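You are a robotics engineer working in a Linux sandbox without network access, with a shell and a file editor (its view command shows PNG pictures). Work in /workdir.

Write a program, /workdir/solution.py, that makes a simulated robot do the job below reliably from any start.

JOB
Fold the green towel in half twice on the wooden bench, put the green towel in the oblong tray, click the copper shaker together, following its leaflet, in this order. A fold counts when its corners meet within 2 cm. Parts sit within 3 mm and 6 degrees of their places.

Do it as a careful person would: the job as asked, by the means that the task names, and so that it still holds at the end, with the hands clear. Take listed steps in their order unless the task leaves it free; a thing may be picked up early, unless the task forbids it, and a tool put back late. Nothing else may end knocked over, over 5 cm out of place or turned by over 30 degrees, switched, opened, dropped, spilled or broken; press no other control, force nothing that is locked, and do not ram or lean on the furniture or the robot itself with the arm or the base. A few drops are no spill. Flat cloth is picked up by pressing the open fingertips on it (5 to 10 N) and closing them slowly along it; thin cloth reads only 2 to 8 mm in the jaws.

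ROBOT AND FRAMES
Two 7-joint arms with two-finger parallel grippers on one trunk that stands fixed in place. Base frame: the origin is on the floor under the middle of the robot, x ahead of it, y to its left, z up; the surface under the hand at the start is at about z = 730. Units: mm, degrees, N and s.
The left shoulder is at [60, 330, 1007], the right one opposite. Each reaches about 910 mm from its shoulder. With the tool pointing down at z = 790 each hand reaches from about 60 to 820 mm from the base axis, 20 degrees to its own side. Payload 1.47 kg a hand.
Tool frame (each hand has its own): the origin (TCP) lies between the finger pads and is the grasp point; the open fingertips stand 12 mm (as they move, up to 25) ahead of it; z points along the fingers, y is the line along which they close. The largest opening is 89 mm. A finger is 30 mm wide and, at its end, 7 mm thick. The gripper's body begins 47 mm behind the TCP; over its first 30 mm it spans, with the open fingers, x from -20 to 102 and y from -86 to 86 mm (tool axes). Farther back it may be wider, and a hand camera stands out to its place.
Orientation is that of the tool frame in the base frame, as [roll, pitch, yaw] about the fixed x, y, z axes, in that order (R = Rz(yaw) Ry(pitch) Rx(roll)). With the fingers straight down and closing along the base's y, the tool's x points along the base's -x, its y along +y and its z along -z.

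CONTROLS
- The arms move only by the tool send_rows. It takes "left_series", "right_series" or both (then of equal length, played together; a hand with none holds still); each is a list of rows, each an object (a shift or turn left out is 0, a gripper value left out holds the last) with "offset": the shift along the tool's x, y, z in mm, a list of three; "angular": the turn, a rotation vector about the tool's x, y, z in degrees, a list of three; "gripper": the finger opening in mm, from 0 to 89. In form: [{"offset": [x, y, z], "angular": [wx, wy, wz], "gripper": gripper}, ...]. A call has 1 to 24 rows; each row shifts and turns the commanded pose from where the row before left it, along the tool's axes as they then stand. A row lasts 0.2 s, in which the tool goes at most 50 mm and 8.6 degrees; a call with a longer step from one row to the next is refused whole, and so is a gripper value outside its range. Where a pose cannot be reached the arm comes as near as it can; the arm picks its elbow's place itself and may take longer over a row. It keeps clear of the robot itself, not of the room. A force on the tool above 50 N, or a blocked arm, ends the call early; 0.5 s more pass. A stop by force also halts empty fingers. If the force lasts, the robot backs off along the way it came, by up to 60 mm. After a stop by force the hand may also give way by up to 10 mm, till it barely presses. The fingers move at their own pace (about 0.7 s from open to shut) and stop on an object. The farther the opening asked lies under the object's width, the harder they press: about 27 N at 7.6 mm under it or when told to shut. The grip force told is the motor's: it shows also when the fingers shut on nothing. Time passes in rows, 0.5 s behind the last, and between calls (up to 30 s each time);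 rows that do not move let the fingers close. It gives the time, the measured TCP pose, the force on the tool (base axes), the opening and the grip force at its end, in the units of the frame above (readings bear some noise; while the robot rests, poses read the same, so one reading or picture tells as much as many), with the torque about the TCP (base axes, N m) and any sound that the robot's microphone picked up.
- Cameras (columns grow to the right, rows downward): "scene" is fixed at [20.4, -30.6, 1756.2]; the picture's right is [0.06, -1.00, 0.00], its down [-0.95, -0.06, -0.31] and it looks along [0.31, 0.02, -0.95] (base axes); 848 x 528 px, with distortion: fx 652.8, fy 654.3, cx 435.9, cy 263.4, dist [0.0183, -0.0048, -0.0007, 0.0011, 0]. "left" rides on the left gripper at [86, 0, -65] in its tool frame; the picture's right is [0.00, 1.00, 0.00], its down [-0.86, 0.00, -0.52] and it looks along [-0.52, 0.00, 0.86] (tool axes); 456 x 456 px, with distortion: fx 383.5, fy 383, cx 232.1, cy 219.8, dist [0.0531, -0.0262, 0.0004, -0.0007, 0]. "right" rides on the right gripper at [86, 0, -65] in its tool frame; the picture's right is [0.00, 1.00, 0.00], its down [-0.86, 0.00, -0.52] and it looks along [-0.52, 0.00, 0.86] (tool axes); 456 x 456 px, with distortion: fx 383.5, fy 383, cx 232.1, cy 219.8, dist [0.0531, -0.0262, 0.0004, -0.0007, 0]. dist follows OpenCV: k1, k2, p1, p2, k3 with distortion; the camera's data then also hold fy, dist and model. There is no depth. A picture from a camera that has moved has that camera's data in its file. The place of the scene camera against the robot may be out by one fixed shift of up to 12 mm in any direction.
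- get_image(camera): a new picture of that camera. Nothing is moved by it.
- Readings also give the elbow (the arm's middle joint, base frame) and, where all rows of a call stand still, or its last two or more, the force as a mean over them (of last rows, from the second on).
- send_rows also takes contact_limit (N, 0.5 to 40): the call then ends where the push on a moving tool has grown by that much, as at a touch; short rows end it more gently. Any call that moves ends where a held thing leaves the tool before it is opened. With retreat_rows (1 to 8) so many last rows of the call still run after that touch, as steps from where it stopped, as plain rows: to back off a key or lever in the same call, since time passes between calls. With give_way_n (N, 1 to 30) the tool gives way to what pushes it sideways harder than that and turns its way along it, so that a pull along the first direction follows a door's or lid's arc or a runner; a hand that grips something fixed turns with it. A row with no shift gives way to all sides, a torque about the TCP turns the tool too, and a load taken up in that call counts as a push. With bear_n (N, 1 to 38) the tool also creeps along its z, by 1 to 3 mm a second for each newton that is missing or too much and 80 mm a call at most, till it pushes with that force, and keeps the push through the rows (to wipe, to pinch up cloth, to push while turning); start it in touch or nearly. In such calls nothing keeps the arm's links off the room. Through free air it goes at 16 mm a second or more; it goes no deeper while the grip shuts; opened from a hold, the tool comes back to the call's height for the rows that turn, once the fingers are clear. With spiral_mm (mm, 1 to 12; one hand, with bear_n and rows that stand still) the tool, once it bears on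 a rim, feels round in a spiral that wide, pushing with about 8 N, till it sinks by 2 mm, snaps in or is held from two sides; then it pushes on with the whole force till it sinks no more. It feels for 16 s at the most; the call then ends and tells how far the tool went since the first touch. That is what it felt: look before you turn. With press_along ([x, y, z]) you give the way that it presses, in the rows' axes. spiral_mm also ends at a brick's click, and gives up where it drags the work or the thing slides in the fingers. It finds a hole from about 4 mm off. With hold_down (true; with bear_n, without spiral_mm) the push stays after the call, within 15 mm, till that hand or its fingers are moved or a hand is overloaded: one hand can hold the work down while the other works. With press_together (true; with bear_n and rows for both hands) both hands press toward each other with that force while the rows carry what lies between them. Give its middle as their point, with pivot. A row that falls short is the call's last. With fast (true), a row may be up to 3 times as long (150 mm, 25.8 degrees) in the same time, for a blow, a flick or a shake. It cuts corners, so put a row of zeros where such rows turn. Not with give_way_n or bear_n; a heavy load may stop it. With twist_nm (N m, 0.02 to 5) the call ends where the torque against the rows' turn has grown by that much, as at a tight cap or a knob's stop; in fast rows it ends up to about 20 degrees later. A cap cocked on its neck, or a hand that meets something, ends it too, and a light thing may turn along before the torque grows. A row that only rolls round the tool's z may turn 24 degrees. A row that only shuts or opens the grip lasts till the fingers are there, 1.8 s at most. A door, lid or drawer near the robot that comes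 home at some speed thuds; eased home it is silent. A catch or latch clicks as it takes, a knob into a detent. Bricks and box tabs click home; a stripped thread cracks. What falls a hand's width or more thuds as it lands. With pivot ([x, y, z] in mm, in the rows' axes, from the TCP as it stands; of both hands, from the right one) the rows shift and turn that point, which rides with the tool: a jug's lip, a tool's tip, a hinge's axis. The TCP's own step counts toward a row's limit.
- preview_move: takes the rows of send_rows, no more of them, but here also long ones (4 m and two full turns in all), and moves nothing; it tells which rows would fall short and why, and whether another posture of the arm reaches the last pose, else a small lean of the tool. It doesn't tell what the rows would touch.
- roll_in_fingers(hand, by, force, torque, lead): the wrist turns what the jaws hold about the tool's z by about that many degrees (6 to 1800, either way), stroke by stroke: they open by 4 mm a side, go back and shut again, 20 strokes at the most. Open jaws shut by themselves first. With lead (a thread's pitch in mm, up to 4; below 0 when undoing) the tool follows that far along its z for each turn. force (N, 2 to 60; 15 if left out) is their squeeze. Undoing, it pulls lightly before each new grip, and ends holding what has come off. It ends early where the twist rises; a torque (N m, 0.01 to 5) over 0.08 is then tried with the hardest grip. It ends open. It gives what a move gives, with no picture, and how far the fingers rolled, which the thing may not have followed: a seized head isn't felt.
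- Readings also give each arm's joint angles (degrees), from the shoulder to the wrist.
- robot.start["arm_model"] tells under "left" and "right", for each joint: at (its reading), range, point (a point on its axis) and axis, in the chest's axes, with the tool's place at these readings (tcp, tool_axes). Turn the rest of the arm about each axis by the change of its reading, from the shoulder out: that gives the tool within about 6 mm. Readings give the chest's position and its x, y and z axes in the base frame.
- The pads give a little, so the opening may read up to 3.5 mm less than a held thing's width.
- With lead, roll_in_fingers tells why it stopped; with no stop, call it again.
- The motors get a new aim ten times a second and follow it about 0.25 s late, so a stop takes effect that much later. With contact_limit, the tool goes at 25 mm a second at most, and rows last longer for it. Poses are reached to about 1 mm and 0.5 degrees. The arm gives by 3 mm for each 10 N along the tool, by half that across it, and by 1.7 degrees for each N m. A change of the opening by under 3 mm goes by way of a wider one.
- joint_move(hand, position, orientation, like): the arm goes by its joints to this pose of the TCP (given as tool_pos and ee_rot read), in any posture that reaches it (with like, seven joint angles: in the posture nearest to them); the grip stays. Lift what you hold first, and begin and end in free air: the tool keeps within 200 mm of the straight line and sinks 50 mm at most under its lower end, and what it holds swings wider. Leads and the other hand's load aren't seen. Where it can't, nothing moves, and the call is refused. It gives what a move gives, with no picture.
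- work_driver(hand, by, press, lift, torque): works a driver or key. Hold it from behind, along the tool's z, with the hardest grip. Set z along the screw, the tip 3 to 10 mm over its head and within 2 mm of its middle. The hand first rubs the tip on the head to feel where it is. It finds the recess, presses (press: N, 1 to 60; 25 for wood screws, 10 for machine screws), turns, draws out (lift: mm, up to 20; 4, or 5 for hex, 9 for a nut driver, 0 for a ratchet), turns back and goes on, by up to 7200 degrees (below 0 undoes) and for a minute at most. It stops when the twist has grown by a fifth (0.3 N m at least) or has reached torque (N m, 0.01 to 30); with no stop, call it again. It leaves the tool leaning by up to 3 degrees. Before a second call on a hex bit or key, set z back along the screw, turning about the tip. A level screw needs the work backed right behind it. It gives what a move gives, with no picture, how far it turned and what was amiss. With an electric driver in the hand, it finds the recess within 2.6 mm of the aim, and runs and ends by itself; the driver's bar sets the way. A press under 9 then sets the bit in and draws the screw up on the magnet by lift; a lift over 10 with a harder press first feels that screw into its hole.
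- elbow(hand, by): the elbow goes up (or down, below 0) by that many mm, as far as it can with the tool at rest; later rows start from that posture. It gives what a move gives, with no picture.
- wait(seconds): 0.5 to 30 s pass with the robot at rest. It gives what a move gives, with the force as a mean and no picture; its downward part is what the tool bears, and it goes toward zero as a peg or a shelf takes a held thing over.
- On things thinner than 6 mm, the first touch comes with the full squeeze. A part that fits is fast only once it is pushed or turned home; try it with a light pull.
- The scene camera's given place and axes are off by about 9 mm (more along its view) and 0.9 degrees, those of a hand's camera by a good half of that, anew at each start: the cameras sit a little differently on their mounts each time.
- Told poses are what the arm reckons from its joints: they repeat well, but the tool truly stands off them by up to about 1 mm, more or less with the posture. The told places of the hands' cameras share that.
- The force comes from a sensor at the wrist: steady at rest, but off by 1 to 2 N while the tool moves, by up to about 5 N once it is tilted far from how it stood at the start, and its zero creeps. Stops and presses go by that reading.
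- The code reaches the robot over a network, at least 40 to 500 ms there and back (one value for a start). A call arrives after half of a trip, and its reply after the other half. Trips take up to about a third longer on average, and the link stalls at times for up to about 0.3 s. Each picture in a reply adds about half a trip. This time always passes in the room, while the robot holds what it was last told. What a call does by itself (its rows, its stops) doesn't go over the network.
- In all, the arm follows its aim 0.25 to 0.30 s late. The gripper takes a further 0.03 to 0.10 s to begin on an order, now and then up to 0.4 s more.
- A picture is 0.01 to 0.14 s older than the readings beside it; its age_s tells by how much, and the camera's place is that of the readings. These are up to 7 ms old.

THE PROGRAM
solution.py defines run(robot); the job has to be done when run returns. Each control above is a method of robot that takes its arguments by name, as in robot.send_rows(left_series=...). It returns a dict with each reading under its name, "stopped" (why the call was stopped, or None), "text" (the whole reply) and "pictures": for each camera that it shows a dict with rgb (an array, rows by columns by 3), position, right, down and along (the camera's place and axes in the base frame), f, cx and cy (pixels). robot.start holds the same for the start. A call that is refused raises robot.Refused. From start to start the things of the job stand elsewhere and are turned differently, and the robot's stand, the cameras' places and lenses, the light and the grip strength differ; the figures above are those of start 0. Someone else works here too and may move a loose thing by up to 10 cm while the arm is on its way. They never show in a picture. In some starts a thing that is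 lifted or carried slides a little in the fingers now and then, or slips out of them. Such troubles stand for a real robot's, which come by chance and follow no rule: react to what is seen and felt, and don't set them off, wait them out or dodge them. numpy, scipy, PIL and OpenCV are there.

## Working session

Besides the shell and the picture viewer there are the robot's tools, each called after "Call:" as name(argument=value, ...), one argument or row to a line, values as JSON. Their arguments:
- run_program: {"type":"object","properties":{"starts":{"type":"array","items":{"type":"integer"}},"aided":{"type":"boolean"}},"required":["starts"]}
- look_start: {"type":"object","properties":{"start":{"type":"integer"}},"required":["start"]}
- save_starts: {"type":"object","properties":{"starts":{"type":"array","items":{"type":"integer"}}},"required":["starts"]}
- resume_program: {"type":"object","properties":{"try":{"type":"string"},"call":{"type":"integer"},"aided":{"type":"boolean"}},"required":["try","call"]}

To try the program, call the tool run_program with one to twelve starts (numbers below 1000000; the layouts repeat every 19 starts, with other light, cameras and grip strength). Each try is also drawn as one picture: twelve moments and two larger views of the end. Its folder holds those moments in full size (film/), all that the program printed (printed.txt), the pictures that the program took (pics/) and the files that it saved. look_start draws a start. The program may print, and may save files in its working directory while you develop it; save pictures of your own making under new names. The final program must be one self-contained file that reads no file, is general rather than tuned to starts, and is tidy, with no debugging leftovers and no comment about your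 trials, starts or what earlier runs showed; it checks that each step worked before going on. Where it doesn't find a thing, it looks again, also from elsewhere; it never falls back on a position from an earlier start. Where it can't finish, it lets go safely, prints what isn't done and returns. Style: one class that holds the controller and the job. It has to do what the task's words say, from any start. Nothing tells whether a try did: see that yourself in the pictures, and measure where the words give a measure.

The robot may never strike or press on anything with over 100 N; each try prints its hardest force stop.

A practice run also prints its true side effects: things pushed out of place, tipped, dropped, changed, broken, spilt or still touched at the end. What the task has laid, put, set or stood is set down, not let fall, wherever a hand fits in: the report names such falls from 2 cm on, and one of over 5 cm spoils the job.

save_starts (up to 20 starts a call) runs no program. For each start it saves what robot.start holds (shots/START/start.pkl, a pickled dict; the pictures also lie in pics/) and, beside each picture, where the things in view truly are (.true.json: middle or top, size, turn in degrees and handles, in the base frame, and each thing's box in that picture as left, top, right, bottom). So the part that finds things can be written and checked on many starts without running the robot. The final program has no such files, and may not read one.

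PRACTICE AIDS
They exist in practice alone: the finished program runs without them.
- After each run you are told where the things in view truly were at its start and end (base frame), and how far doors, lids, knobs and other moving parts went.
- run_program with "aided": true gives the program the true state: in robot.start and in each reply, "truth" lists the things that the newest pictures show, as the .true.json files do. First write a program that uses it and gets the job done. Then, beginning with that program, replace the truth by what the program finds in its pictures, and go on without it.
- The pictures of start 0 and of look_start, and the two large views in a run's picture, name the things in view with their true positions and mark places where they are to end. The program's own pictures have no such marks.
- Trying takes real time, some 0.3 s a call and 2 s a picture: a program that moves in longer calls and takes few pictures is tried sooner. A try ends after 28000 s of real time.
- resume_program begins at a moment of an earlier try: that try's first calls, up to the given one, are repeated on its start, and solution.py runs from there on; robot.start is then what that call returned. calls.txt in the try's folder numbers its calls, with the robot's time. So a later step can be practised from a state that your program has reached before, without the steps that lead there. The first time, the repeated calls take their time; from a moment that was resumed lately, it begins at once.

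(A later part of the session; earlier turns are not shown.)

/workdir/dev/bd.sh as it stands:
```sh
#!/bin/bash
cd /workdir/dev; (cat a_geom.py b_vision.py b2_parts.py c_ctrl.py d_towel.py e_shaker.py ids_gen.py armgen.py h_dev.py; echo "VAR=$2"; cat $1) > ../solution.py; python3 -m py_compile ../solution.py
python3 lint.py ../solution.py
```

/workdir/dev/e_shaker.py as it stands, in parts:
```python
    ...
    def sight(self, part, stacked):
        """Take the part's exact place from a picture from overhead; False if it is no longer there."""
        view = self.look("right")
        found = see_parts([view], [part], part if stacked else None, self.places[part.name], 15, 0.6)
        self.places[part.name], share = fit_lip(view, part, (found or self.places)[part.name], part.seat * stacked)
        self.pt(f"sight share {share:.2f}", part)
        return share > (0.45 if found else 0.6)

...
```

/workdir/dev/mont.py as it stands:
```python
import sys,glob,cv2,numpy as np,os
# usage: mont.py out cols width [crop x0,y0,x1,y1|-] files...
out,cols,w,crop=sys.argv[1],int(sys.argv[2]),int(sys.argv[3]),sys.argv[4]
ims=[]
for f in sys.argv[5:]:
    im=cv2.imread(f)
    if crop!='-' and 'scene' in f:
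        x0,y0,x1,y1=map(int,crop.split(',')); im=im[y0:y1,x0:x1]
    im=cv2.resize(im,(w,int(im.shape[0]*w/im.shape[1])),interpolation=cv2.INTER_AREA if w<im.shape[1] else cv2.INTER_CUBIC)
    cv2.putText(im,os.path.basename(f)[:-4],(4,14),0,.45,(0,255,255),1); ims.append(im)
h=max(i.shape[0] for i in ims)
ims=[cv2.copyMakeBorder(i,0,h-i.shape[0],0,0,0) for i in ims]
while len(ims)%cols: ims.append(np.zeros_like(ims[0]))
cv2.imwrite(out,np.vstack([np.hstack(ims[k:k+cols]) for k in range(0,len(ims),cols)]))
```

Call:
run_program(
  starts=[3,6,8,11,13,17],
  aided=true,
)

```text
start 3: the program ran to its end; ended at 170 s after 96 calls; force stops 0; side effects: none; picture: runs/023_start3/film.png
truly, at the start (base frame, mm): green towel middle [616.0, -54.0, 731.0], its own corners [[773.0, 161.0, 731.0], [473.0, 163.0, 731.0], [466.0, -259.0, 731.0], [765.0, -261.0, 732.0]], 100% lying open; wooden bench top [699.0, -351.0, 730.0], turned 90.0 degrees; tray top [644.0, 276.0, 734.0], turned -91.0 degrees; shaker boot middle [609.0, -368.0, 739.0], turned -37.0 degrees; shaker tin middle [680.0, -458.0, 774.0], turned 104.0 degrees; strainer middle [471.0, -418.0, 737.0], turned 136.0 degrees; shaker dome middle [703.0, -371.0, 751.0], turned 80.0 degrees; shaker cap middle [550.0, -462.0, 739.0], turned 114.0 degrees; blue box right front ear middle [463.0, -604.0, 731.0], turned to -0.0 degrees (shut 90.0, open 0.0); blue box inner wall middle [578.0, -551.0, 731.0], turned to 0.0 degrees (shut 90.0, open 0.0); blue box wall top middle [578.0, -578.0, 731.0], turned to -0.0 degrees (shut 90.0, open 0.0)
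truly, at the end (base frame, mm): green towel middle [616.0, -54.0, 731.0], its own corners [[773.0, 161.0, 731.0], [473.0, 163.0, 731.0], [466.0, -259.0, 731.0], [765.0, -261.0, 732.0]], 100% lying open; wooden bench top [699.0, -351.0, 730.0], turned 90.0 degrees; tray top [644.0, 276.0, 734.0], turned -91.0 degrees; shaker boot middle [611.0, -367.0, 739.0], turned -37.0 degrees; shaker tin middle [612.0, -367.0, 778.0], turned 103.0 degrees; shaker dome middle [612.0, -367.0, 833.0], turned 80.0 degrees; shaker cap middle [612.0, -367.0, 853.0], turned 114.0 degrees; blue box inner wall middle [578.0, -551.0, 731.0], turned to 0.0 degrees (shut 90.0, open 0.0); blue box wall top middle [578.0, -578.0, 731.0], turned to -0.0 degrees (shut 90.0, open 0.0); blue box front wall middle [578.0, -605.0, 731.0], turned to -0.0 degrees (shut 90.0, open 0.0); shaker leaflet middle [883.0, -246.0, 863.0], turned -91.0 degrees; blue box right front ear middle [463.0, -604.0, 731.0], turned to -0.0 degrees (shut 90.0, open 0.0); ring handle middle [555.0, 480.0, 760.0], turned 90.0 degrees; blue box middle [578.0, -716.0, 731.0], turned -180.0 degrees; blue box right side middle [463.0, -716.0, 731.0], turned to 0.0 degrees (shut 90.0, open 0.0); cordial middle [762.0, -739.0, 739.0], turned -90.0 degrees
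truly, parts that move: blue box right front ear turns from 90 (shut) to 0 (open) degrees: -0 at the start, -0 to -0 on the way, -0 at the end; blue box inner wall turns from 90 (shut) to 0 (open) degrees: 0 at the start, 0 to 0 on the way, 0 at the end; blue box wall top turns from 90 (shut) to 0 (open) degrees: -0 at the start, -0 to -0 on the way, -0 at the end; blue box front wall turns from 90 (shut) to 0 (open) degrees: -0 at the start, -0 to -0 on the way, -0 at the end; blue box right side turns from 90 (shut) to 0 (open) degrees: 0 at the start, 0 to 0 on the way, 0 at the end; blue box left front ear turns from 90 (shut) to 0 (open) degrees: -0 at the start, -0 to -0 on the way, -0 at the end; blue box left side turns from 90 (shut) to 0 (open) degrees: 0 at the start, 0 to 0 on the way, 0 at the end

start 6: the program ran to its end; ended at 146 s after 63 calls; force stops 0; side effects: none; picture: runs/023_start6/film.png
truly, at the start (base frame, mm): green towel middle [421.0, 38.0, 731.0], its own corners [[579.0, 252.0, 731.0], [279.0, 256.0, 731.0], [270.0, -167.0, 731.0], [569.0, -170.0, 732.0]], 100% lying open; wooden bench top [499.0, -251.0, 730.0], turned 90.0 degrees; tray top [390.0, 373.0, 734.0], turned -92.0 degrees; shaker boot middle [387.0, -353.0, 739.0], turned 180.0 degrees; shaker tin middle [287.0, -370.0, 774.0], turned 55.0 degrees; strainer middle [227.0, -257.0, 737.0], turned 58.0 degrees; shaker dome middle [480.0, -324.0, 751.0], turned -130.0 degrees; shaker cap middle [328.0, -254.0, 739.0], turned 73.0 degrees; blue box inner wall middle [378.0, -451.0, 731.0], turned to 0.0 degrees (shut 90.0, open 0.0); blue box wall top middle [378.0, -478.0, 731.0], turned to -0.0 degrees (shut 90.0, open 0.0); blue box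 front wall middle [378.0, -505.0, 731.0], turned to -0.0 degrees (shut 90.0, open 0.0); blue box right front ear middle [263.0, -504.0, 731.0], turned to -0.0 degrees (shut 90.0, open 0.0); blue box left front ear middle [494.0, -504.0, 731.0], turned to -0.0 degrees (shut 90.0, open 0.0); brandy middle [562.0, -430.0, 739.0], turned -90.0 degrees; blue box middle [378.0, -616.0, 731.0], turned -180.0 degrees; curacao middle [562.0, -535.0, 739.0], turned -90.0 degrees
truly, at the end (base frame, mm): green towel middle [421.0, 39.0, 731.0], its own corners [[579.0, 252.0, 731.0], [279.0, 256.0, 731.0], [270.0, -167.0, 731.0], [567.0, -169.0, 732.0]], 100% lying open; wooden bench top [499.0, -251.0, 730.0], turned 90.0 degrees; tray top [390.0, 373.0, 734.0], turned -92.0 degrees; shaker boot middle [392.0, -351.0, 739.0], turned -178.0 degrees; shaker tin middle [394.0, -351.0, 778.0], turned 57.0 degrees; strainer middle [394.0, -352.0, 817.0], turned 58.0 degrees; shaker dome middle [471.0, -155.0, 753.0], turned 149.0 degrees; shaker cap middle [328.0, -254.0, 739.0], turned 73.0 degrees; brandy middle [562.0, -430.0, 739.0], turned -90.0 degrees; blue box inner wall middle [378.0, -451.0, 731.0], turned to 0.0 degrees (shut 90.0, open 0.0); blue box left front ear middle [494.0, -504.0, 731.0], turned to -0.0 degrees (shut 90.0, open 0.0); blue box wall top middle [378.0, -478.0, 731.0], turned to -0.0 degrees (shut 90.0, open 0.0); shaker leaflet middle [678.0, -150.0, 863.0], turned -91.0 degrees; blue box front wall middle [378.0, -505.0, 731.0], turned to -0.0 degrees (shut 90.0, open 0.0); ring handle middle [355.0, 580.0, 760.0], turned 90.0 degrees; oblong tray middle [390.0, 373.0, 740.0], turned -92.0 degrees
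truly, parts that move: blue box inner wall turns from 90 (shut) to 0 (open) degrees: 0 at the start, 0 to 0 on the way, 0 at the end; blue box wall top turns from 90 (shut) to 0 (open) degrees: -0 at the start, -0 to -0 on the way, -0 at the end; blue box front wall turns from 90 (shut) to 0 (open) degrees: -0 at the start, -0 to -0 on the way, -0 at the end; blue box right front ear turns from 90 (shut) to 0 (open) degrees: -0 at the start, -0 to -0 on the way, -0 at the end; blue box left front ear turns from 90 (shut) to 0 (open) degrees: -0 at the start, -0 to -0 on the way, -0 at the end; blue box right side turns from 90 (shut) to 0 (open) degrees: 0 at the start, 0 to 0 on the way, 0 at the end; blue box left side turns from 90 (shut) to 0 (open) degrees: 0 at the start, 0 to 0 on the way, 0 at the end

start 8: the program ran to its end; ended at 171 s after 94 calls; force stops 0; side effects: none; picture: runs/023_start8/film.png
truly, at the start (base frame, mm): green towel middle [605.0, -71.0, 731.0], its own corners [[763.0, 144.0, 731.0], [462.0, 147.0, 731.0], [454.0, -276.0, 731.0], [754.0, -279.0, 732.0]], 100% lying open; wooden bench top [699.0, -351.0, 730.0], turned 90.0 degrees; shaker boot middle [582.0, -407.0, 739.0], turned -4.0 degrees; shaker tin middle [494.0, -433.0, 774.0], turned 82.0 degrees; strainer middle [498.0, -350.0, 737.0], turned -172.0 degrees; shaker dome middle [674.0, -408.0, 751.0], turned 83.0 degrees; shaker cap middle [574.0, -480.0, 739.0], turned -71.0 degrees; blue box right front ear middle [463.0, -604.0, 731.0], turned to -0.0 degrees (shut 90.0, open 0.0); blue box inner wall middle [578.0, -551.0, 731.0], turned to 0.0 degrees (shut 90.0, open 0.0); blue box wall top middle [578.0, -578.0, 731.0], turned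 to -0.0 degrees (shut 90.0, open 0.0); blue box front wall middle [578.0, -605.0, 731.0], turned to -0.0 degrees (shut 90.0, open 0.0); blue box right side middle [463.0, -716.0, 731.0], turned to 0.0 degrees (shut 90.0, open 0.0); oblong tray middle [581.0, 280.0, 740.0], turned -90.0 degrees; blue box middle [578.0, -716.0, 731.0], turned -180.0 degrees; blue box left front ear middle [694.0, -604.0, 731.0], turned to -0.0 degrees (shut 90.0, open 0.0); brandy middle [762.0, -529.0, 739.0], turned -90.0 degrees
truly, at the end (base frame, mm): green towel middle [605.0, -71.0, 731.0], its own corners [[763.0, 144.0, 731.0], [462.0, 147.0, 731.0], [454.0, -276.0, 731.0], [754.0, -279.0, 732.0]], 100% lying open; wooden bench top [699.0, -351.0, 730.0], turned 90.0 degrees; tray top [581.0, 280.0, 734.0], turned -90.0 degrees; shaker boot middle [586.0, -408.0, 739.0], turned -3.0 degrees; shaker tin middle [587.0, -408.0, 778.0], turned 82.0 degrees; shaker dome middle [587.0, -408.0, 833.0], turned 83.0 degrees; shaker cap middle [587.0, -408.0, 853.0], turned -71.0 degrees; blue box inner wall middle [578.0, -551.0, 731.0], turned to 0.0 degrees (shut 90.0, open 0.0); blue box wall top middle [578.0, -578.0, 731.0], turned to -0.0 degrees (shut 90.0, open 0.0); blue box front wall middle [578.0, -605.0, 731.0], turned to -0.0 degrees (shut 90.0, open 0.0); curacao middle [762.0, -634.0, 739.0], turned -90.0 degrees; shaker leaflet middle [896.0, -304.0, 863.0], turned -90.0 degrees; blue box middle [578.0, -716.0, 731.0], turned -180.0 degrees; blue box left side middle [694.0, -716.0, 731.0], turned to 0.0 degrees (shut 90.0, open 0.0); blue box right side middle [463.0, -716.0, 731.0], turned to 0.0 degrees (shut 90.0, open 0.0); ring handle middle [555.0, 480.0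, 760.0], turned 90.0 degrees
truly, parts that move: blue box right front ear turns from 90 (shut) to 0 (open) degrees: -0 at the start, -0 to -0 on the way, -0 at the end; blue box inner wall turns from 90 (shut) to 0 (open) degrees: 0 at the start, 0 to 0 on the way, 0 at the end; blue box wall top turns from 90 (shut) to 0 (open) degrees: -0 at the start, -0 to -0 on the way, -0 at the end; blue box front wall turns from 90 (shut) to 0 (open) degrees: -0 at the start, -0 to -0 on the way, -0 at the end; blue box right side turns from 90 (shut) to 0 (open) degrees: 0 at the start, 0 to 0 on the way, 0 at the end; blue box left front ear turns from 90 (shut) to 0 (open) degrees: -0 at the start, -0 to -0 on the way, -0 at the end; blue box left side turns from 90 (shut) to 0 (open) degrees: 0 at the start, 0 to 0 on the way, 0 at the end

start 11: the program ran to its end; ended at 182 s after 96 calls; force stops 0; side effects: none; picture: runs/023_start11/film.png
truly, at the start (base frame, mm): green towel middle [455.0, 79.0, 731.0], its own corners [[613.0, 294.0, 731.0], [312.0, 297.0, 731.0], [304.0, -126.0, 731.0], [604.0, -129.0, 732.0]], 100% lying open; wooden bench top [549.0, -201.0, 730.0], turned 90.0 degrees; tray top [468.0, 415.0, 734.0], turned -89.0 degrees; shaker boot middle [399.0, -235.0, 739.0], turned 20.0 degrees; shaker tin middle [576.0, -190.0, 774.0], turned -179.0 degrees; strainer middle [301.0, -185.0, 737.0], turned -153.0 degrees; shaker dome middle [519.0, -306.0, 751.0], turned 52.0 degrees; shaker cap middle [339.0, -308.0, 739.0], turned 168.0 degrees; shaker leaflet middle [750.0, -113.0, 863.0], turned -90.0 degrees; blue box inner wall middle [428.0, -401.0, 731.0], turned to 0.0 degrees (shut 90.0, open 0.0); blue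 box wall top middle [428.0, -428.0, 731.0], turned to -0.0 degrees (shut 90.0, open 0.0); blue box front wall middle [428.0, -455.0, 731.0], turned to -0.0 degrees (shut 90.0, open 0.0); blue box right front ear middle [313.0, -454.0, 731.0], turned to -0.0 degrees (shut 90.0, open 0.0); brandy middle [612.0, -380.0, 739.0], turned -90.0 degrees; blue box left front ear middle [544.0, -454.0, 731.0], turned to -0.0 degrees (shut 90.0, open 0.0); oblong tray middle [468.0, 415.0, 740.0], turned -89.0 degrees
truly, at the end (base frame, mm): green towel middle [455.0, 79.0, 731.0], its own corners [[613.0, 294.0, 731.0], [312.0, 297.0, 731.0], [304.0, -126.0, 731.0], [604.0, -129.0, 732.0]], 100% lying open; wooden bench top [549.0, -201.0, 730.0], turned 90.0 degrees; tray top [468.0, 415.0, 734.0], turned -89.0 degrees; shaker boot middle [402.0, -234.0, 739.0], turned 21.0 degrees; shaker tin middle [403.0, -233.0, 778.0], turned -180.0 degrees; shaker dome middle [403.0, -233.0, 833.0], turned 51.0 degrees; shaker cap middle [403.0, -233.0, 853.0], turned 165.0 degrees; blue box inner wall middle [428.0, -401.0, 731.0], turned to 0.0 degrees (shut 90.0, open 0.0); blue box wall top middle [428.0, -428.0, 731.0], turned to -0.0 degrees (shut 90.0, open 0.0); blue box front wall middle [428.0, -455.0, 731.0], turned to -0.0 degrees (shut 90.0, open 0.0); blue box right front ear middle [313.0, -454.0, 731.0], turned to -0.0 degrees (shut 90.0, open 0.0); brandy middle [612.0, -380.0, 739.0], turned -90.0 degrees; oblong tray middle [468.0, 415.0, 740.0], turned -89.0 degrees; curacao middle [612.0, -485.0, 739.0], turned -90.0 degrees; shaker leaflet middle [750.0, -113.0, 863.0], turned -90.0 degrees; blue box middle [428.0, -566.0, 731.0], turned -180.0 degrees
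truly, parts that move: blue box inner wall turns from 90 (shut) to 0 (open) degrees: 0 at the start, 0 to 0 on the way, 0 at the end; blue box wall top turns from 90 (shut) to 0 (open) degrees: -0 at the start, -0 to -0 on the way, -0 at the end; blue box front wall turns from 90 (shut) to 0 (open) degrees: -0 at the start, -0 to -0 on the way, -0 at the end; blue box right front ear turns from 90 (shut) to 0 (open) degrees: -0 at the start, -0 to -0 on the way, -0 at the end; blue box left front ear turns from 90 (shut) to 0 (open) degrees: -0 at the start, -0 to -0 on the way, -0 at the end; blue box right side turns from 90 (shut) to 0 (open) degrees: 0 at the start, 0 to 0 on the way, 0 at the end; blue box right back ear turns from 90 (shut) to 0 (open) degrees: 0 at the start, 0 to 0 on the way, 0 at the end; blue box back wall turns from 90 (shut) to 0 (open) degrees: -0 at the start, -0 to -0 on the way, -0 at the end

start 13: the program ran to its end; ended at 78 s after 41 calls; force stops 0; side effects: sk strainer is still touched; picture: runs/023_start13/film.png
truly, at the start (base frame, mm): green towel middle [610.0, -12.0, 731.0], its own corners [[770.0, 201.0, 731.0], [470.0, 207.0, 731.0], [457.0, -215.0, 731.0], [757.0, -221.0, 732.0]], 100% lying open; wooden bench top [699.0, -301.0, 730.0], turned 90.0 degrees; tray top [557.0, 325.0, 734.0], turned -92.0 degrees; shaker boot middle [616.0, -306.0, 739.0], turned -133.0 degrees; shaker tin middle [642.0, -427.0, 774.0], turned -113.0 degrees; strainer middle [518.0, -366.0, 737.0], turned -82.0 degrees; shaker dome middle [738.0, -314.0, 751.0], turned 172.0 degrees; shaker cap middle [448.0, -403.0, 739.0], turned 95.0 degrees; blue box inner wall middle [578.0, -501.0, 731.0],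 turned to 0.0 degrees (shut 90.0, open 0.0); blue box right front ear middle [463.0, -554.0, 731.0], turned to -0.0 degrees (shut 90.0, open 0.0); blue box wall top middle [578.0, -528.0, 731.0], turned to -0.0 degrees (shut 90.0, open 0.0); blue box front wall middle [578.0, -555.0, 731.0], turned to -0.0 degrees (shut 90.0, open 0.0); blue box right side middle [463.0, -666.0, 731.0], turned to 0.0 degrees (shut 90.0, open 0.0)
truly, at the end (base frame, mm): green towel middle [610.0, -12.0, 731.0], its own corners [[770.0, 201.0, 731.0], [470.0, 207.0, 731.0], [457.0, -215.0, 731.0], [757.0, -221.0, 732.0]], 100% lying open; wooden bench top [699.0, -301.0, 730.0], turned 90.0 degrees; tray top [557.0, 325.0, 734.0], turned -92.0 degrees; shaker boot middle [621.0, -302.0, 739.0], turned -134.0 degrees; shaker tin middle [622.0, -301.0, 778.0], turned -112.0 degrees; strainer middle [522.0, -400.0, 737.0], turned -76.0 degrees; shaker dome middle [738.0, -314.0, 751.0], turned 172.0 degrees; shaker cap middle [448.0, -403.0, 739.0], turned 95.0 degrees; blue box inner wall middle [578.0, -501.0, 731.0], turned to 0.0 degrees (shut 90.0, open 0.0); blue box front wall middle [578.0, -555.0, 731.0], turned to -0.0 degrees (shut 90.0, open 0.0); blue box left front ear middle [694.0, -554.0, 731.0], turned to -0.0 degrees (shut 90.0, open 0.0); brandy middle [762.0, -479.0, 739.0], turned -90.0 degrees; blue box right side middle [463.0, -666.0, 731.0], turned to 0.0 degrees (shut 90.0, open 0.0); blue box middle [578.0, -666.0, 731.0], turned -180.0 degrees; curacao middle [762.0, -584.0, 739.0], turned -90.0 degrees; blue box left side middle [694.0, -666.0, 731.0], turned to 0.0 degrees (shut 90.0, open 0.0)
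truly, parts that move: blue box inner wall turns from 90 (shut) to 0 (open) degrees: 0 at the start, 0 to 0 on the way, 0 at the end; blue box right front ear turns from 90 (shut) to 0 (open) degrees: -0 at the start, -0 to -0 on the way, -0 at the end; blue box wall top turns from 90 (shut) to 0 (open) degrees: -0 at the start, -0 to -0 on the way, -0 at the end; blue box front wall turns from 90 (shut) to 0 (open) degrees: -0 at the start, -0 to -0 on the way, -0 at the end; blue box right side turns from 90 (shut) to 0 (open) degrees: 0 at the start, 0 to 0 on the way, 0 at the end; blue box left front ear turns from 90 (shut) to 0 (open) degrees: -0 at the start, -0 to -0 on the way, -0 at the end; blue box left side turns from 90 (shut) to 0 (open) degrees: 0 at the start, 0 to 0 on the way, 0 at the end

start 17: the program ran to its end; ended at 194 s after 100 calls; force stops 0; side effects: none; picture: runs/023_start17/film.png
truly, at the start (base frame, mm): green towel middle [568.0, -44.0, 731.0], its own corners [[721.0, 174.0, 731.0], [421.0, 170.0, 731.0], [422.0, -253.0, 731.0], [722.0, -248.0, 732.0]], 100% lying open; wooden bench top [699.0, -301.0, 730.0], turned 90.0 degrees; tray top [625.0, 328.0, 734.0], turned -89.0 degrees; shaker boot middle [447.0, -424.0, 739.0], turned -21.0 degrees; shaker tin middle [736.0, -310.0, 774.0], turned 73.0 degrees; strainer middle [454.0, -289.0, 737.0], turned -71.0 degrees; shaker dome middle [568.0, -296.0, 751.0], turned -158.0 degrees; shaker cap middle [533.0, -380.0, 739.0], turned 162.0 degrees; blue box right front ear middle [462.0, -554.0, 731.0], turned to -0.0 degrees (shut 90.0, open 0.0); blue box inner wall middle [578.0, -501.0, 731.0], turned to 0.0 degrees (shut 90.0, open 0.0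); blue box wall top middle [578.0, -528.0, 731.0], turned to -0.0 degrees (shut 90.0, open 0.0); blue box front wall middle [578.0, -556.0, 731.0], turned to -0.0 degrees (shut 90.0, open 0.0); oblong tray middle [625.0, 328.0, 740.0], turned -89.0 degrees; blue box right side middle [462.0, -666.0, 731.0], turned to 0.0 degrees (shut 90.0, open 0.0); blue box left front ear middle [694.0, -554.0, 731.0], turned to -0.0 degrees (shut 90.0, open 0.0); blue box middle [578.0, -666.0, 731.0], turned 180.0 degrees
truly, at the end (base frame, mm): green towel middle [568.0, -44.0, 731.0], its own corners [[721.0, 174.0, 731.0], [421.0, 170.0, 731.0], [422.0, -253.0, 731.0], [722.0, -248.0, 732.0]], 100% lying open; wooden bench top [699.0, -301.0, 730.0], turned 90.0 degrees; tray top [625.0, 328.0, 734.0], turned -89.0 degrees; shaker boot middle [444.0, -427.0, 739.0], turned -20.0 degrees; shaker tin middle [445.0, -427.0, 778.0], turned 75.0 degrees; shaker dome middle [445.0, -427.0, 833.0], turned -160.0 degrees; shaker cap middle [445.0, -427.0, 853.0], turned 162.0 degrees; blue box right front ear middle [462.0, -554.0, 731.0], turned to -0.0 degrees (shut 90.0, open 0.0); blue box inner wall middle [578.0, -501.0, 731.0], turned to 0.0 degrees (shut 90.0, open 0.0); blue box wall top middle [578.0, -528.0, 731.0], turned to -0.0 degrees (shut 90.0, open 0.0); blue box front wall middle [578.0, -556.0, 731.0], turned to -0.0 degrees (shut 90.0, open 0.0); blue box right side middle [462.0, -666.0, 731.0], turned to 0.0 degrees (shut 90.0, open 0.0); blue box middle [578.0, -666.0, 731.0], turned 180.0 degrees; blue box left front ear middle [694.0, -554.0, 731.0], turned to -0.0 degrees (shut 90.0, open 0.0); brandy middle [762.0, -480.0, 739.0], turned -90.0 degrees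; blue box left side middle [694.0, -666.0, 731.0], turned to 0.0 degrees (shut 90.0, open 0.0)
truly, parts that move: blue box right front ear turns from 90 (shut) to 0 (open) degrees: -0 at the start, -0 to -0 on the way, -0 at the end; blue box inner wall turns from 90 (shut) to 0 (open) degrees: 0 at the start, 0 to 0 on the way, 0 at the end; blue box wall top turns from 90 (shut) to 0 (open) degrees: -0 at the start, -0 to -0 on the way, -0 at the end; blue box front wall turns from 90 (shut) to 0 (open) degrees: -0 at the start, -0 to -0 on the way, -0 at the end; blue box right side turns from 90 (shut) to 0 (open) degrees: 0 at the start, 0 to 0 on the way, 0 at the end; blue box left front ear turns from 90 (shut) to 0 (open) degrees: -0 at the start, -0 to -0 on the way, -0 at the end; blue box left side turns from 90 (shut) to 0 (open) degrees: 0 at the start, 0 to 0 on the way, 0 at the end; blue box right back ear turns from 90 (shut) to 0 (open) degrees: 0 at the start, 0 to 0 on the way, 0 at the end
```

```bash
cd /workdir && for d in runs/023*; do echo "## $d"; grep -E "parts (si|tou|spi|pre)|FAIL|ALL OK|REFUSED|left the tool|reach|heard" $d/log.txt | sed -E "s/\.0\b//g; s/, /,/g; s/  parts //; s/sight share/S/; s/ \/ stopped.*//; s/the right tool went since the first touch//; s/^S ([0-9.]+) ([a-z]+) \[[^]]*\] t[0-9]+/S\1 \2/" | cut -c1-110 | tr '\n' ';'; echo; done
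```

```text
## runs/023_start11
S0.82 tin err[-0.1,0.2];S0.89 boot err[-0.1,0.3];touch -13.9 tin [399,-234,734,822] t0 | boot [399,-234,730,748] t0;S1.00 strainer err[-0.5,-1.2];S0.89 tin err[0.9,0];touch -7.5 strainer [400,-235,814,828] t0 | tin [400,-235,734,822] t0;pressed -0.5 snaps 0 strainer [400,-235,810,823] t0;S0.99 dome err[-0,-0.3];S1.00 strainer err[-0.4,-0.8];    !! heard: snap;touch -12.1 dome [401,-235,812,855] t0 | strainer [401,-236,810,824] t0;pressed 0.1 snaps 1 dome [402,-234,812,855] t0;S0.86 cap err[-0.2,-0.5];S1.00 dome err[-0.3,-0.2];touch -13.9 cap [402,-234,844,864] t1 | dome [402,-234,812,855] t0;    !! heard: snap;pressed -0.3 snaps 1 cap [403,-233,843,862] t0;ALL OK;
## runs/023_start13
S0.82 tin err[-0.3,-0.6];S0.86 boot err[0.1,-0.1];touch -0.4 tin [620,-306,748,836] t0 | boot [616,-306,730,749] t1;spiral -13.9 tin [621,-301,733,824] t2 | boot [621,-302,730,748] t0;S0.96 strainer err[0,1];FAIL pick;
## runs/023_start17
S0.92 tin err[-0.5,-0.2];S0.96 boot err[-0.2,-0.2];touch -0.7 tin [444,-423,747,836] t1 | boot [447,-424,730,749] t1;spiral -19.2 tin [441,-426,734,822] t1 | boot [441,-425,730,748] t0;S1.00 strainer err[1,-1.7];S0.83 tin err[0.1,-1.1];touch 0.2 strainer [443,-430,821,836] t0 | tin [441,-426,734,822] t1;spiral -6.8 strainer [442,-428,815,831] t2 | tin [441,-427,734,822] t0;pressed -0 snaps 0 strainer [443,-427,810,823] t0;S1.00 dome err[0.5,-1.3];S0.93 strainer err[-0,-1.8];touch -2.3 dome [447,-427,819,868] t5 | strainer [443,-427,810,824] t0;    !! : [-1,0.5,-5.2] / heard: snap;spiral -13 dome [444,-427,812,856] t1 | strainer [444,-428,810,824] t1;pressed 0.5 snaps 1 dome [444,-427,812,855] t0;S0.69 cap err[0.4,-1.9];S1.00 dome err[0.4,-1.3];touch -9.2 cap [443,-426,844,863] t0 | dome [444,-426,812,855] t0;    !! heard: snap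;pressed 0.1 snaps 1 cap [445,-427,843,862] t0;ALL OK;
## runs/023_start3
S0.95 tin err[-0.5,0.4];S0.79 boot err[-0.3,0.7];touch -13.7 tin [609,-368,734,822] t0 | boot [609,-368,730,748] t0;S1.00 strainer err[0,0.3];S0.92 tin err[0.6,1.2];touch -7 strainer [610,-366,814,828] t0 | tin [609,-367,734,822] t0;pressed -0.5 snaps 0 strainer [610,-367,810,823] t0;S1.00 dome err[0.5,0.3];S0.99 strainer err[0.1,0.6];    !! heard: snap;touch -11.3 dome [611,-367,812,855] t0 | strainer [611,-367,810,824] t0;pressed 0.2 snaps 1 dome [611,-367,812,855] t0;S0.82 cap err[0.4,1];S1.00 dome err[0.4,0.4];touch -10.1 cap [611,-367,844,863] t0 | dome [611,-367,812,855] t0;    !! heard: snap;pressed -0 snaps 1 cap [612,-367,843,862] t0;ALL OK;
## runs/023_start6
REFUSED pick<run joint_move it found no way there; nothing moved;S0.98 tin err[-1.6,1.1];S0.90 boot err[-0.9,1.5];touch 0.7 tin [389,-350,748,836] t0 | boot [387,-353,730,748] t0;spiral -14.5 tin [393,-352,734,822] t0 | boot [392,-352,730,748] t0;REFUSED pick<run joint_move it found no way there; nothing moved;    !! right hand out of reach,approached as far as the arm can: row 6 (row 6: the arm would meet the robot's ;S0.78 strainer err[-1.5,0.8];S0.78 tin err[-1.4,1.8];touch -0.6 strainer [391,-348,820,837] t3 | tin [393,-352,734,822] t0;spiral -8.9 strainer [394,-352,809,832] t6 | tin [394,-352,734,823] t1;pressed -0.1 snaps 0 strainer [394,-352,810,823] t0;S0.97 dome err[-0.3,1.5];    !! stopped in row 9 (right hand): the held thing left the tool; the commanded pose is now the measured one;FAIL insert;
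## runs/023_start8
S0.99 tin err[0.3,0.5];S0.74 boot err[0.7,0.7];touch -13.3 tin [584,-408,734,822] t0 | boot [583,-407,730,748] t0;S1.00 strainer err[1.2,0.6];S0.87 tin err[1.3,0];touch -6.5 strainer [585,-407,814,829] t1 | tin [584,-408,734,822] t0;pressed 0.1 snaps 0 strainer [585,-407,810,823] t0;S0.94 dome err[0.7,0.4];S1.00 strainer err[0.6,-0.5];    !! heard: snap;touch -10.8 dome [585,-408,812,855] t0 | strainer [585,-408,810,824] t0;pressed 0.6 snaps 1 dome [586,-408,812,855] t0;S0.75 cap err[0.4,-0.1];S1.00 dome err[0.4,1];touch -9.7 cap [587,-408,844,863] t0 | dome [586,-408,812,855] t0;    !! heard: snap;pressed 0.5 snaps 1 cap [587,-408,843,862] t0;ALL OK;
```

```bash
cd /workdir
f(){ sed -E "s/\.0\b//g; s/J\[[^]]*\]//g; s/ M\[.*//; s/, /,/g" | cut -c1-220; }; tail -12 runs/023_start13/log.txt | f; echo; tail -14 runs/023_start6/log.txt | f; grep -B3 -A3 "out of reach" runs/023_start6/log.txt | cut -c1-400; grep -A3 REFUSED runs/023_start6/log.txt | cut -c1-200; ls runs/023_start6/film; python3 dev/mont.py my/a.png 2 640 - runs/023_start6/film/1[01]_*.png
```

```text
#34 [pick<run] joint_move t=66.4 r [562.9,-312.7,899.8] [-130,-11,9] F[-0.5,0.4,0.6] w74.8 g0.1 
#35 PIC p010_right sight<pick
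   dbg strainer [ 517.72 -364.76] 0.99
  parts sight share 0.96 strainer [518,-366,730,743] t0 err[0,1]
#36 [pick<run]  t=67.7 r [518,-365.5,900.5] [-130,0,0] F[-0.2,0,-0.1] w75.5 g0 
#37 [pick<run]  t=73.4 r [517,-363.8,772.9] [-130,0,0] F[-0.1,-0.2,0.6] w75.5 g0.1 
#38 [pick<run]  t=74.6 r [518.6,-366,760.1] [-130,0,0] F[-0.7,-0.3,3.3] w76 g0.8 
#39 [settle<pick]  t=75.3 r [519,-366.1,759.4] [-131,0,0] F[-0.3,-1.5,5] w76.8 g2.1 
#40 [settle<pick]  t=76.1 r [518.5,-365.3,759.4] [-131,0,0] F[-0.1,-1.9,6.4] w76.8 g2.5 
#41 [pick<run]  t=77.7 r [521.4,-365.4,762.7] [-130,0,-1] F[2.1,-1.9,9.5] w47.5 g3 
  parts gripped strainer [522,-400,730,744] t0
FAIL pick

#53 [pick<run] joint_move t=128.2 r [412.5,-321.5,899.8] [-1,0,-14] F[-0.1,-0.2,0.1] w10.5 g0.1 
#54 PIC p012_right sight<pick
   dbg dome [ 478.91 -322.67] 1
  parts sight share 0.97 dome [480,-324,730,773] t0 err[-0.3,1.5]
#55 [pick<run]  t=130.6 r [480.2,-322,900] [-1,0,0] F[0,0,-0.1] w81.1 g0.1 
#56 [pick<run]  t=136.9 r [478.8,-323,767.9] [-1,0,0] F[0.1,0,0.1] w81.1 g0.1 
#57 [pick<run]  t=138.6 r [479.7,-322.6,753.7] [-1,0,0] F[0.1,-0.1,0.1] w81.1 g0 
#58 [settle<pick]  t=139.7 r [479.3,-322.6,752.4] [-1,0,0] F[0.2,-0.1,0] w81.1 g0 
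#59 [pick<run]  t=141.7 r [479.4,-322.6,752.6] [-1,0,0] F[0.4,-0.4,0.5] w63.2 g22.8 
  parts gripped dome [480,-322,730,773] t0
#60 [pick<run]  t=143 r [478.6,-322.4,767.1] [-1,0,0] F[-0.1,-0.1,-0.7] w63.2 g22.6 
#61 [insert<run]  t=145.7 r [478.8,-322,942.8] [-1,0,-1] F[0.2,-0.3,1.8] w51.1 g0.1 
    !! stopped in row 9 (right hand): the held thing left the tool; the commanded pose is now the measured one
FAIL insert
#31 [rise<let_go]  t=79.0 r [392.3, -351.7, 920.1] [-5, 0, 0] F[0.0, 0.1, -0.2] w76.0 g0.1 J[69, -56, -61, 144, -49, 78, 42] M[-0.01, 0.01, 0.0]
REFUSED pick<run joint_move it found no way there; nothing moved
#32 [pick<run]  t=81.5 r [172.3, -248.9, 900.6] [-14, -4, -13] F[0.4, -0.2, 0.1] w76.0 g0.0 J[65, -97, -5, 181, -18, 94, 78] M[0.03, 0.06, 0.02]
    !! right hand out of reach, approached as far as the arm can: row 6 (row 6: the arm would meet the robot's body; short by 14.0 mm and 1.0 degrees)
#33 PIC p010_right sight<pick
   dbg strainer [ 226.41 -257.17] 0.98
  parts sight share 0.78 strainer [227, -257, 730, 743] t0 err[-1.5, 0.8]
REFUSED pick<run joint_move it found no way there; nothing moved
#16 [pick<run]  t=43.1 r [218.7, -362.3, 898.9] [-7, -1, -14] F[0.0, 0.1, 0.2] w88.9 g0.1 J[27, -116, -34, 181, -41, 103, 32] M[-0.02, -0.02, 0.0]
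#17 PIC p008_right sight<pick
   dbg tin [ 286.41 -368.17] 1.0
--
REFUSED pick<run joint_move it found no way there; nothing moved
#32 [pick<run]  t=81.5 r [172.3, -248.9, 900.6] [-14, -4, -13] F[0.4, -0.2, 0.1] w76.0 g0.0 J[65, -97, -5, 181, -18, 94, 78] M[0.03, 0.06, 0.02]
    !! right hand out of reach, approached as far as the arm can: row 6 (row 6: the arm would meet the robot's body; short by 14.0 mm and 1.0 degrees)
#33 PIC p010_right sight<pick
00_0s.png
01_8s.png
02_23s.png
03_38s.png
04_49s.png
05_61s.png
06_76s.png
07_90s.png
08_102s.png
09_118s.png
10_137s.png
11_146s.png
```

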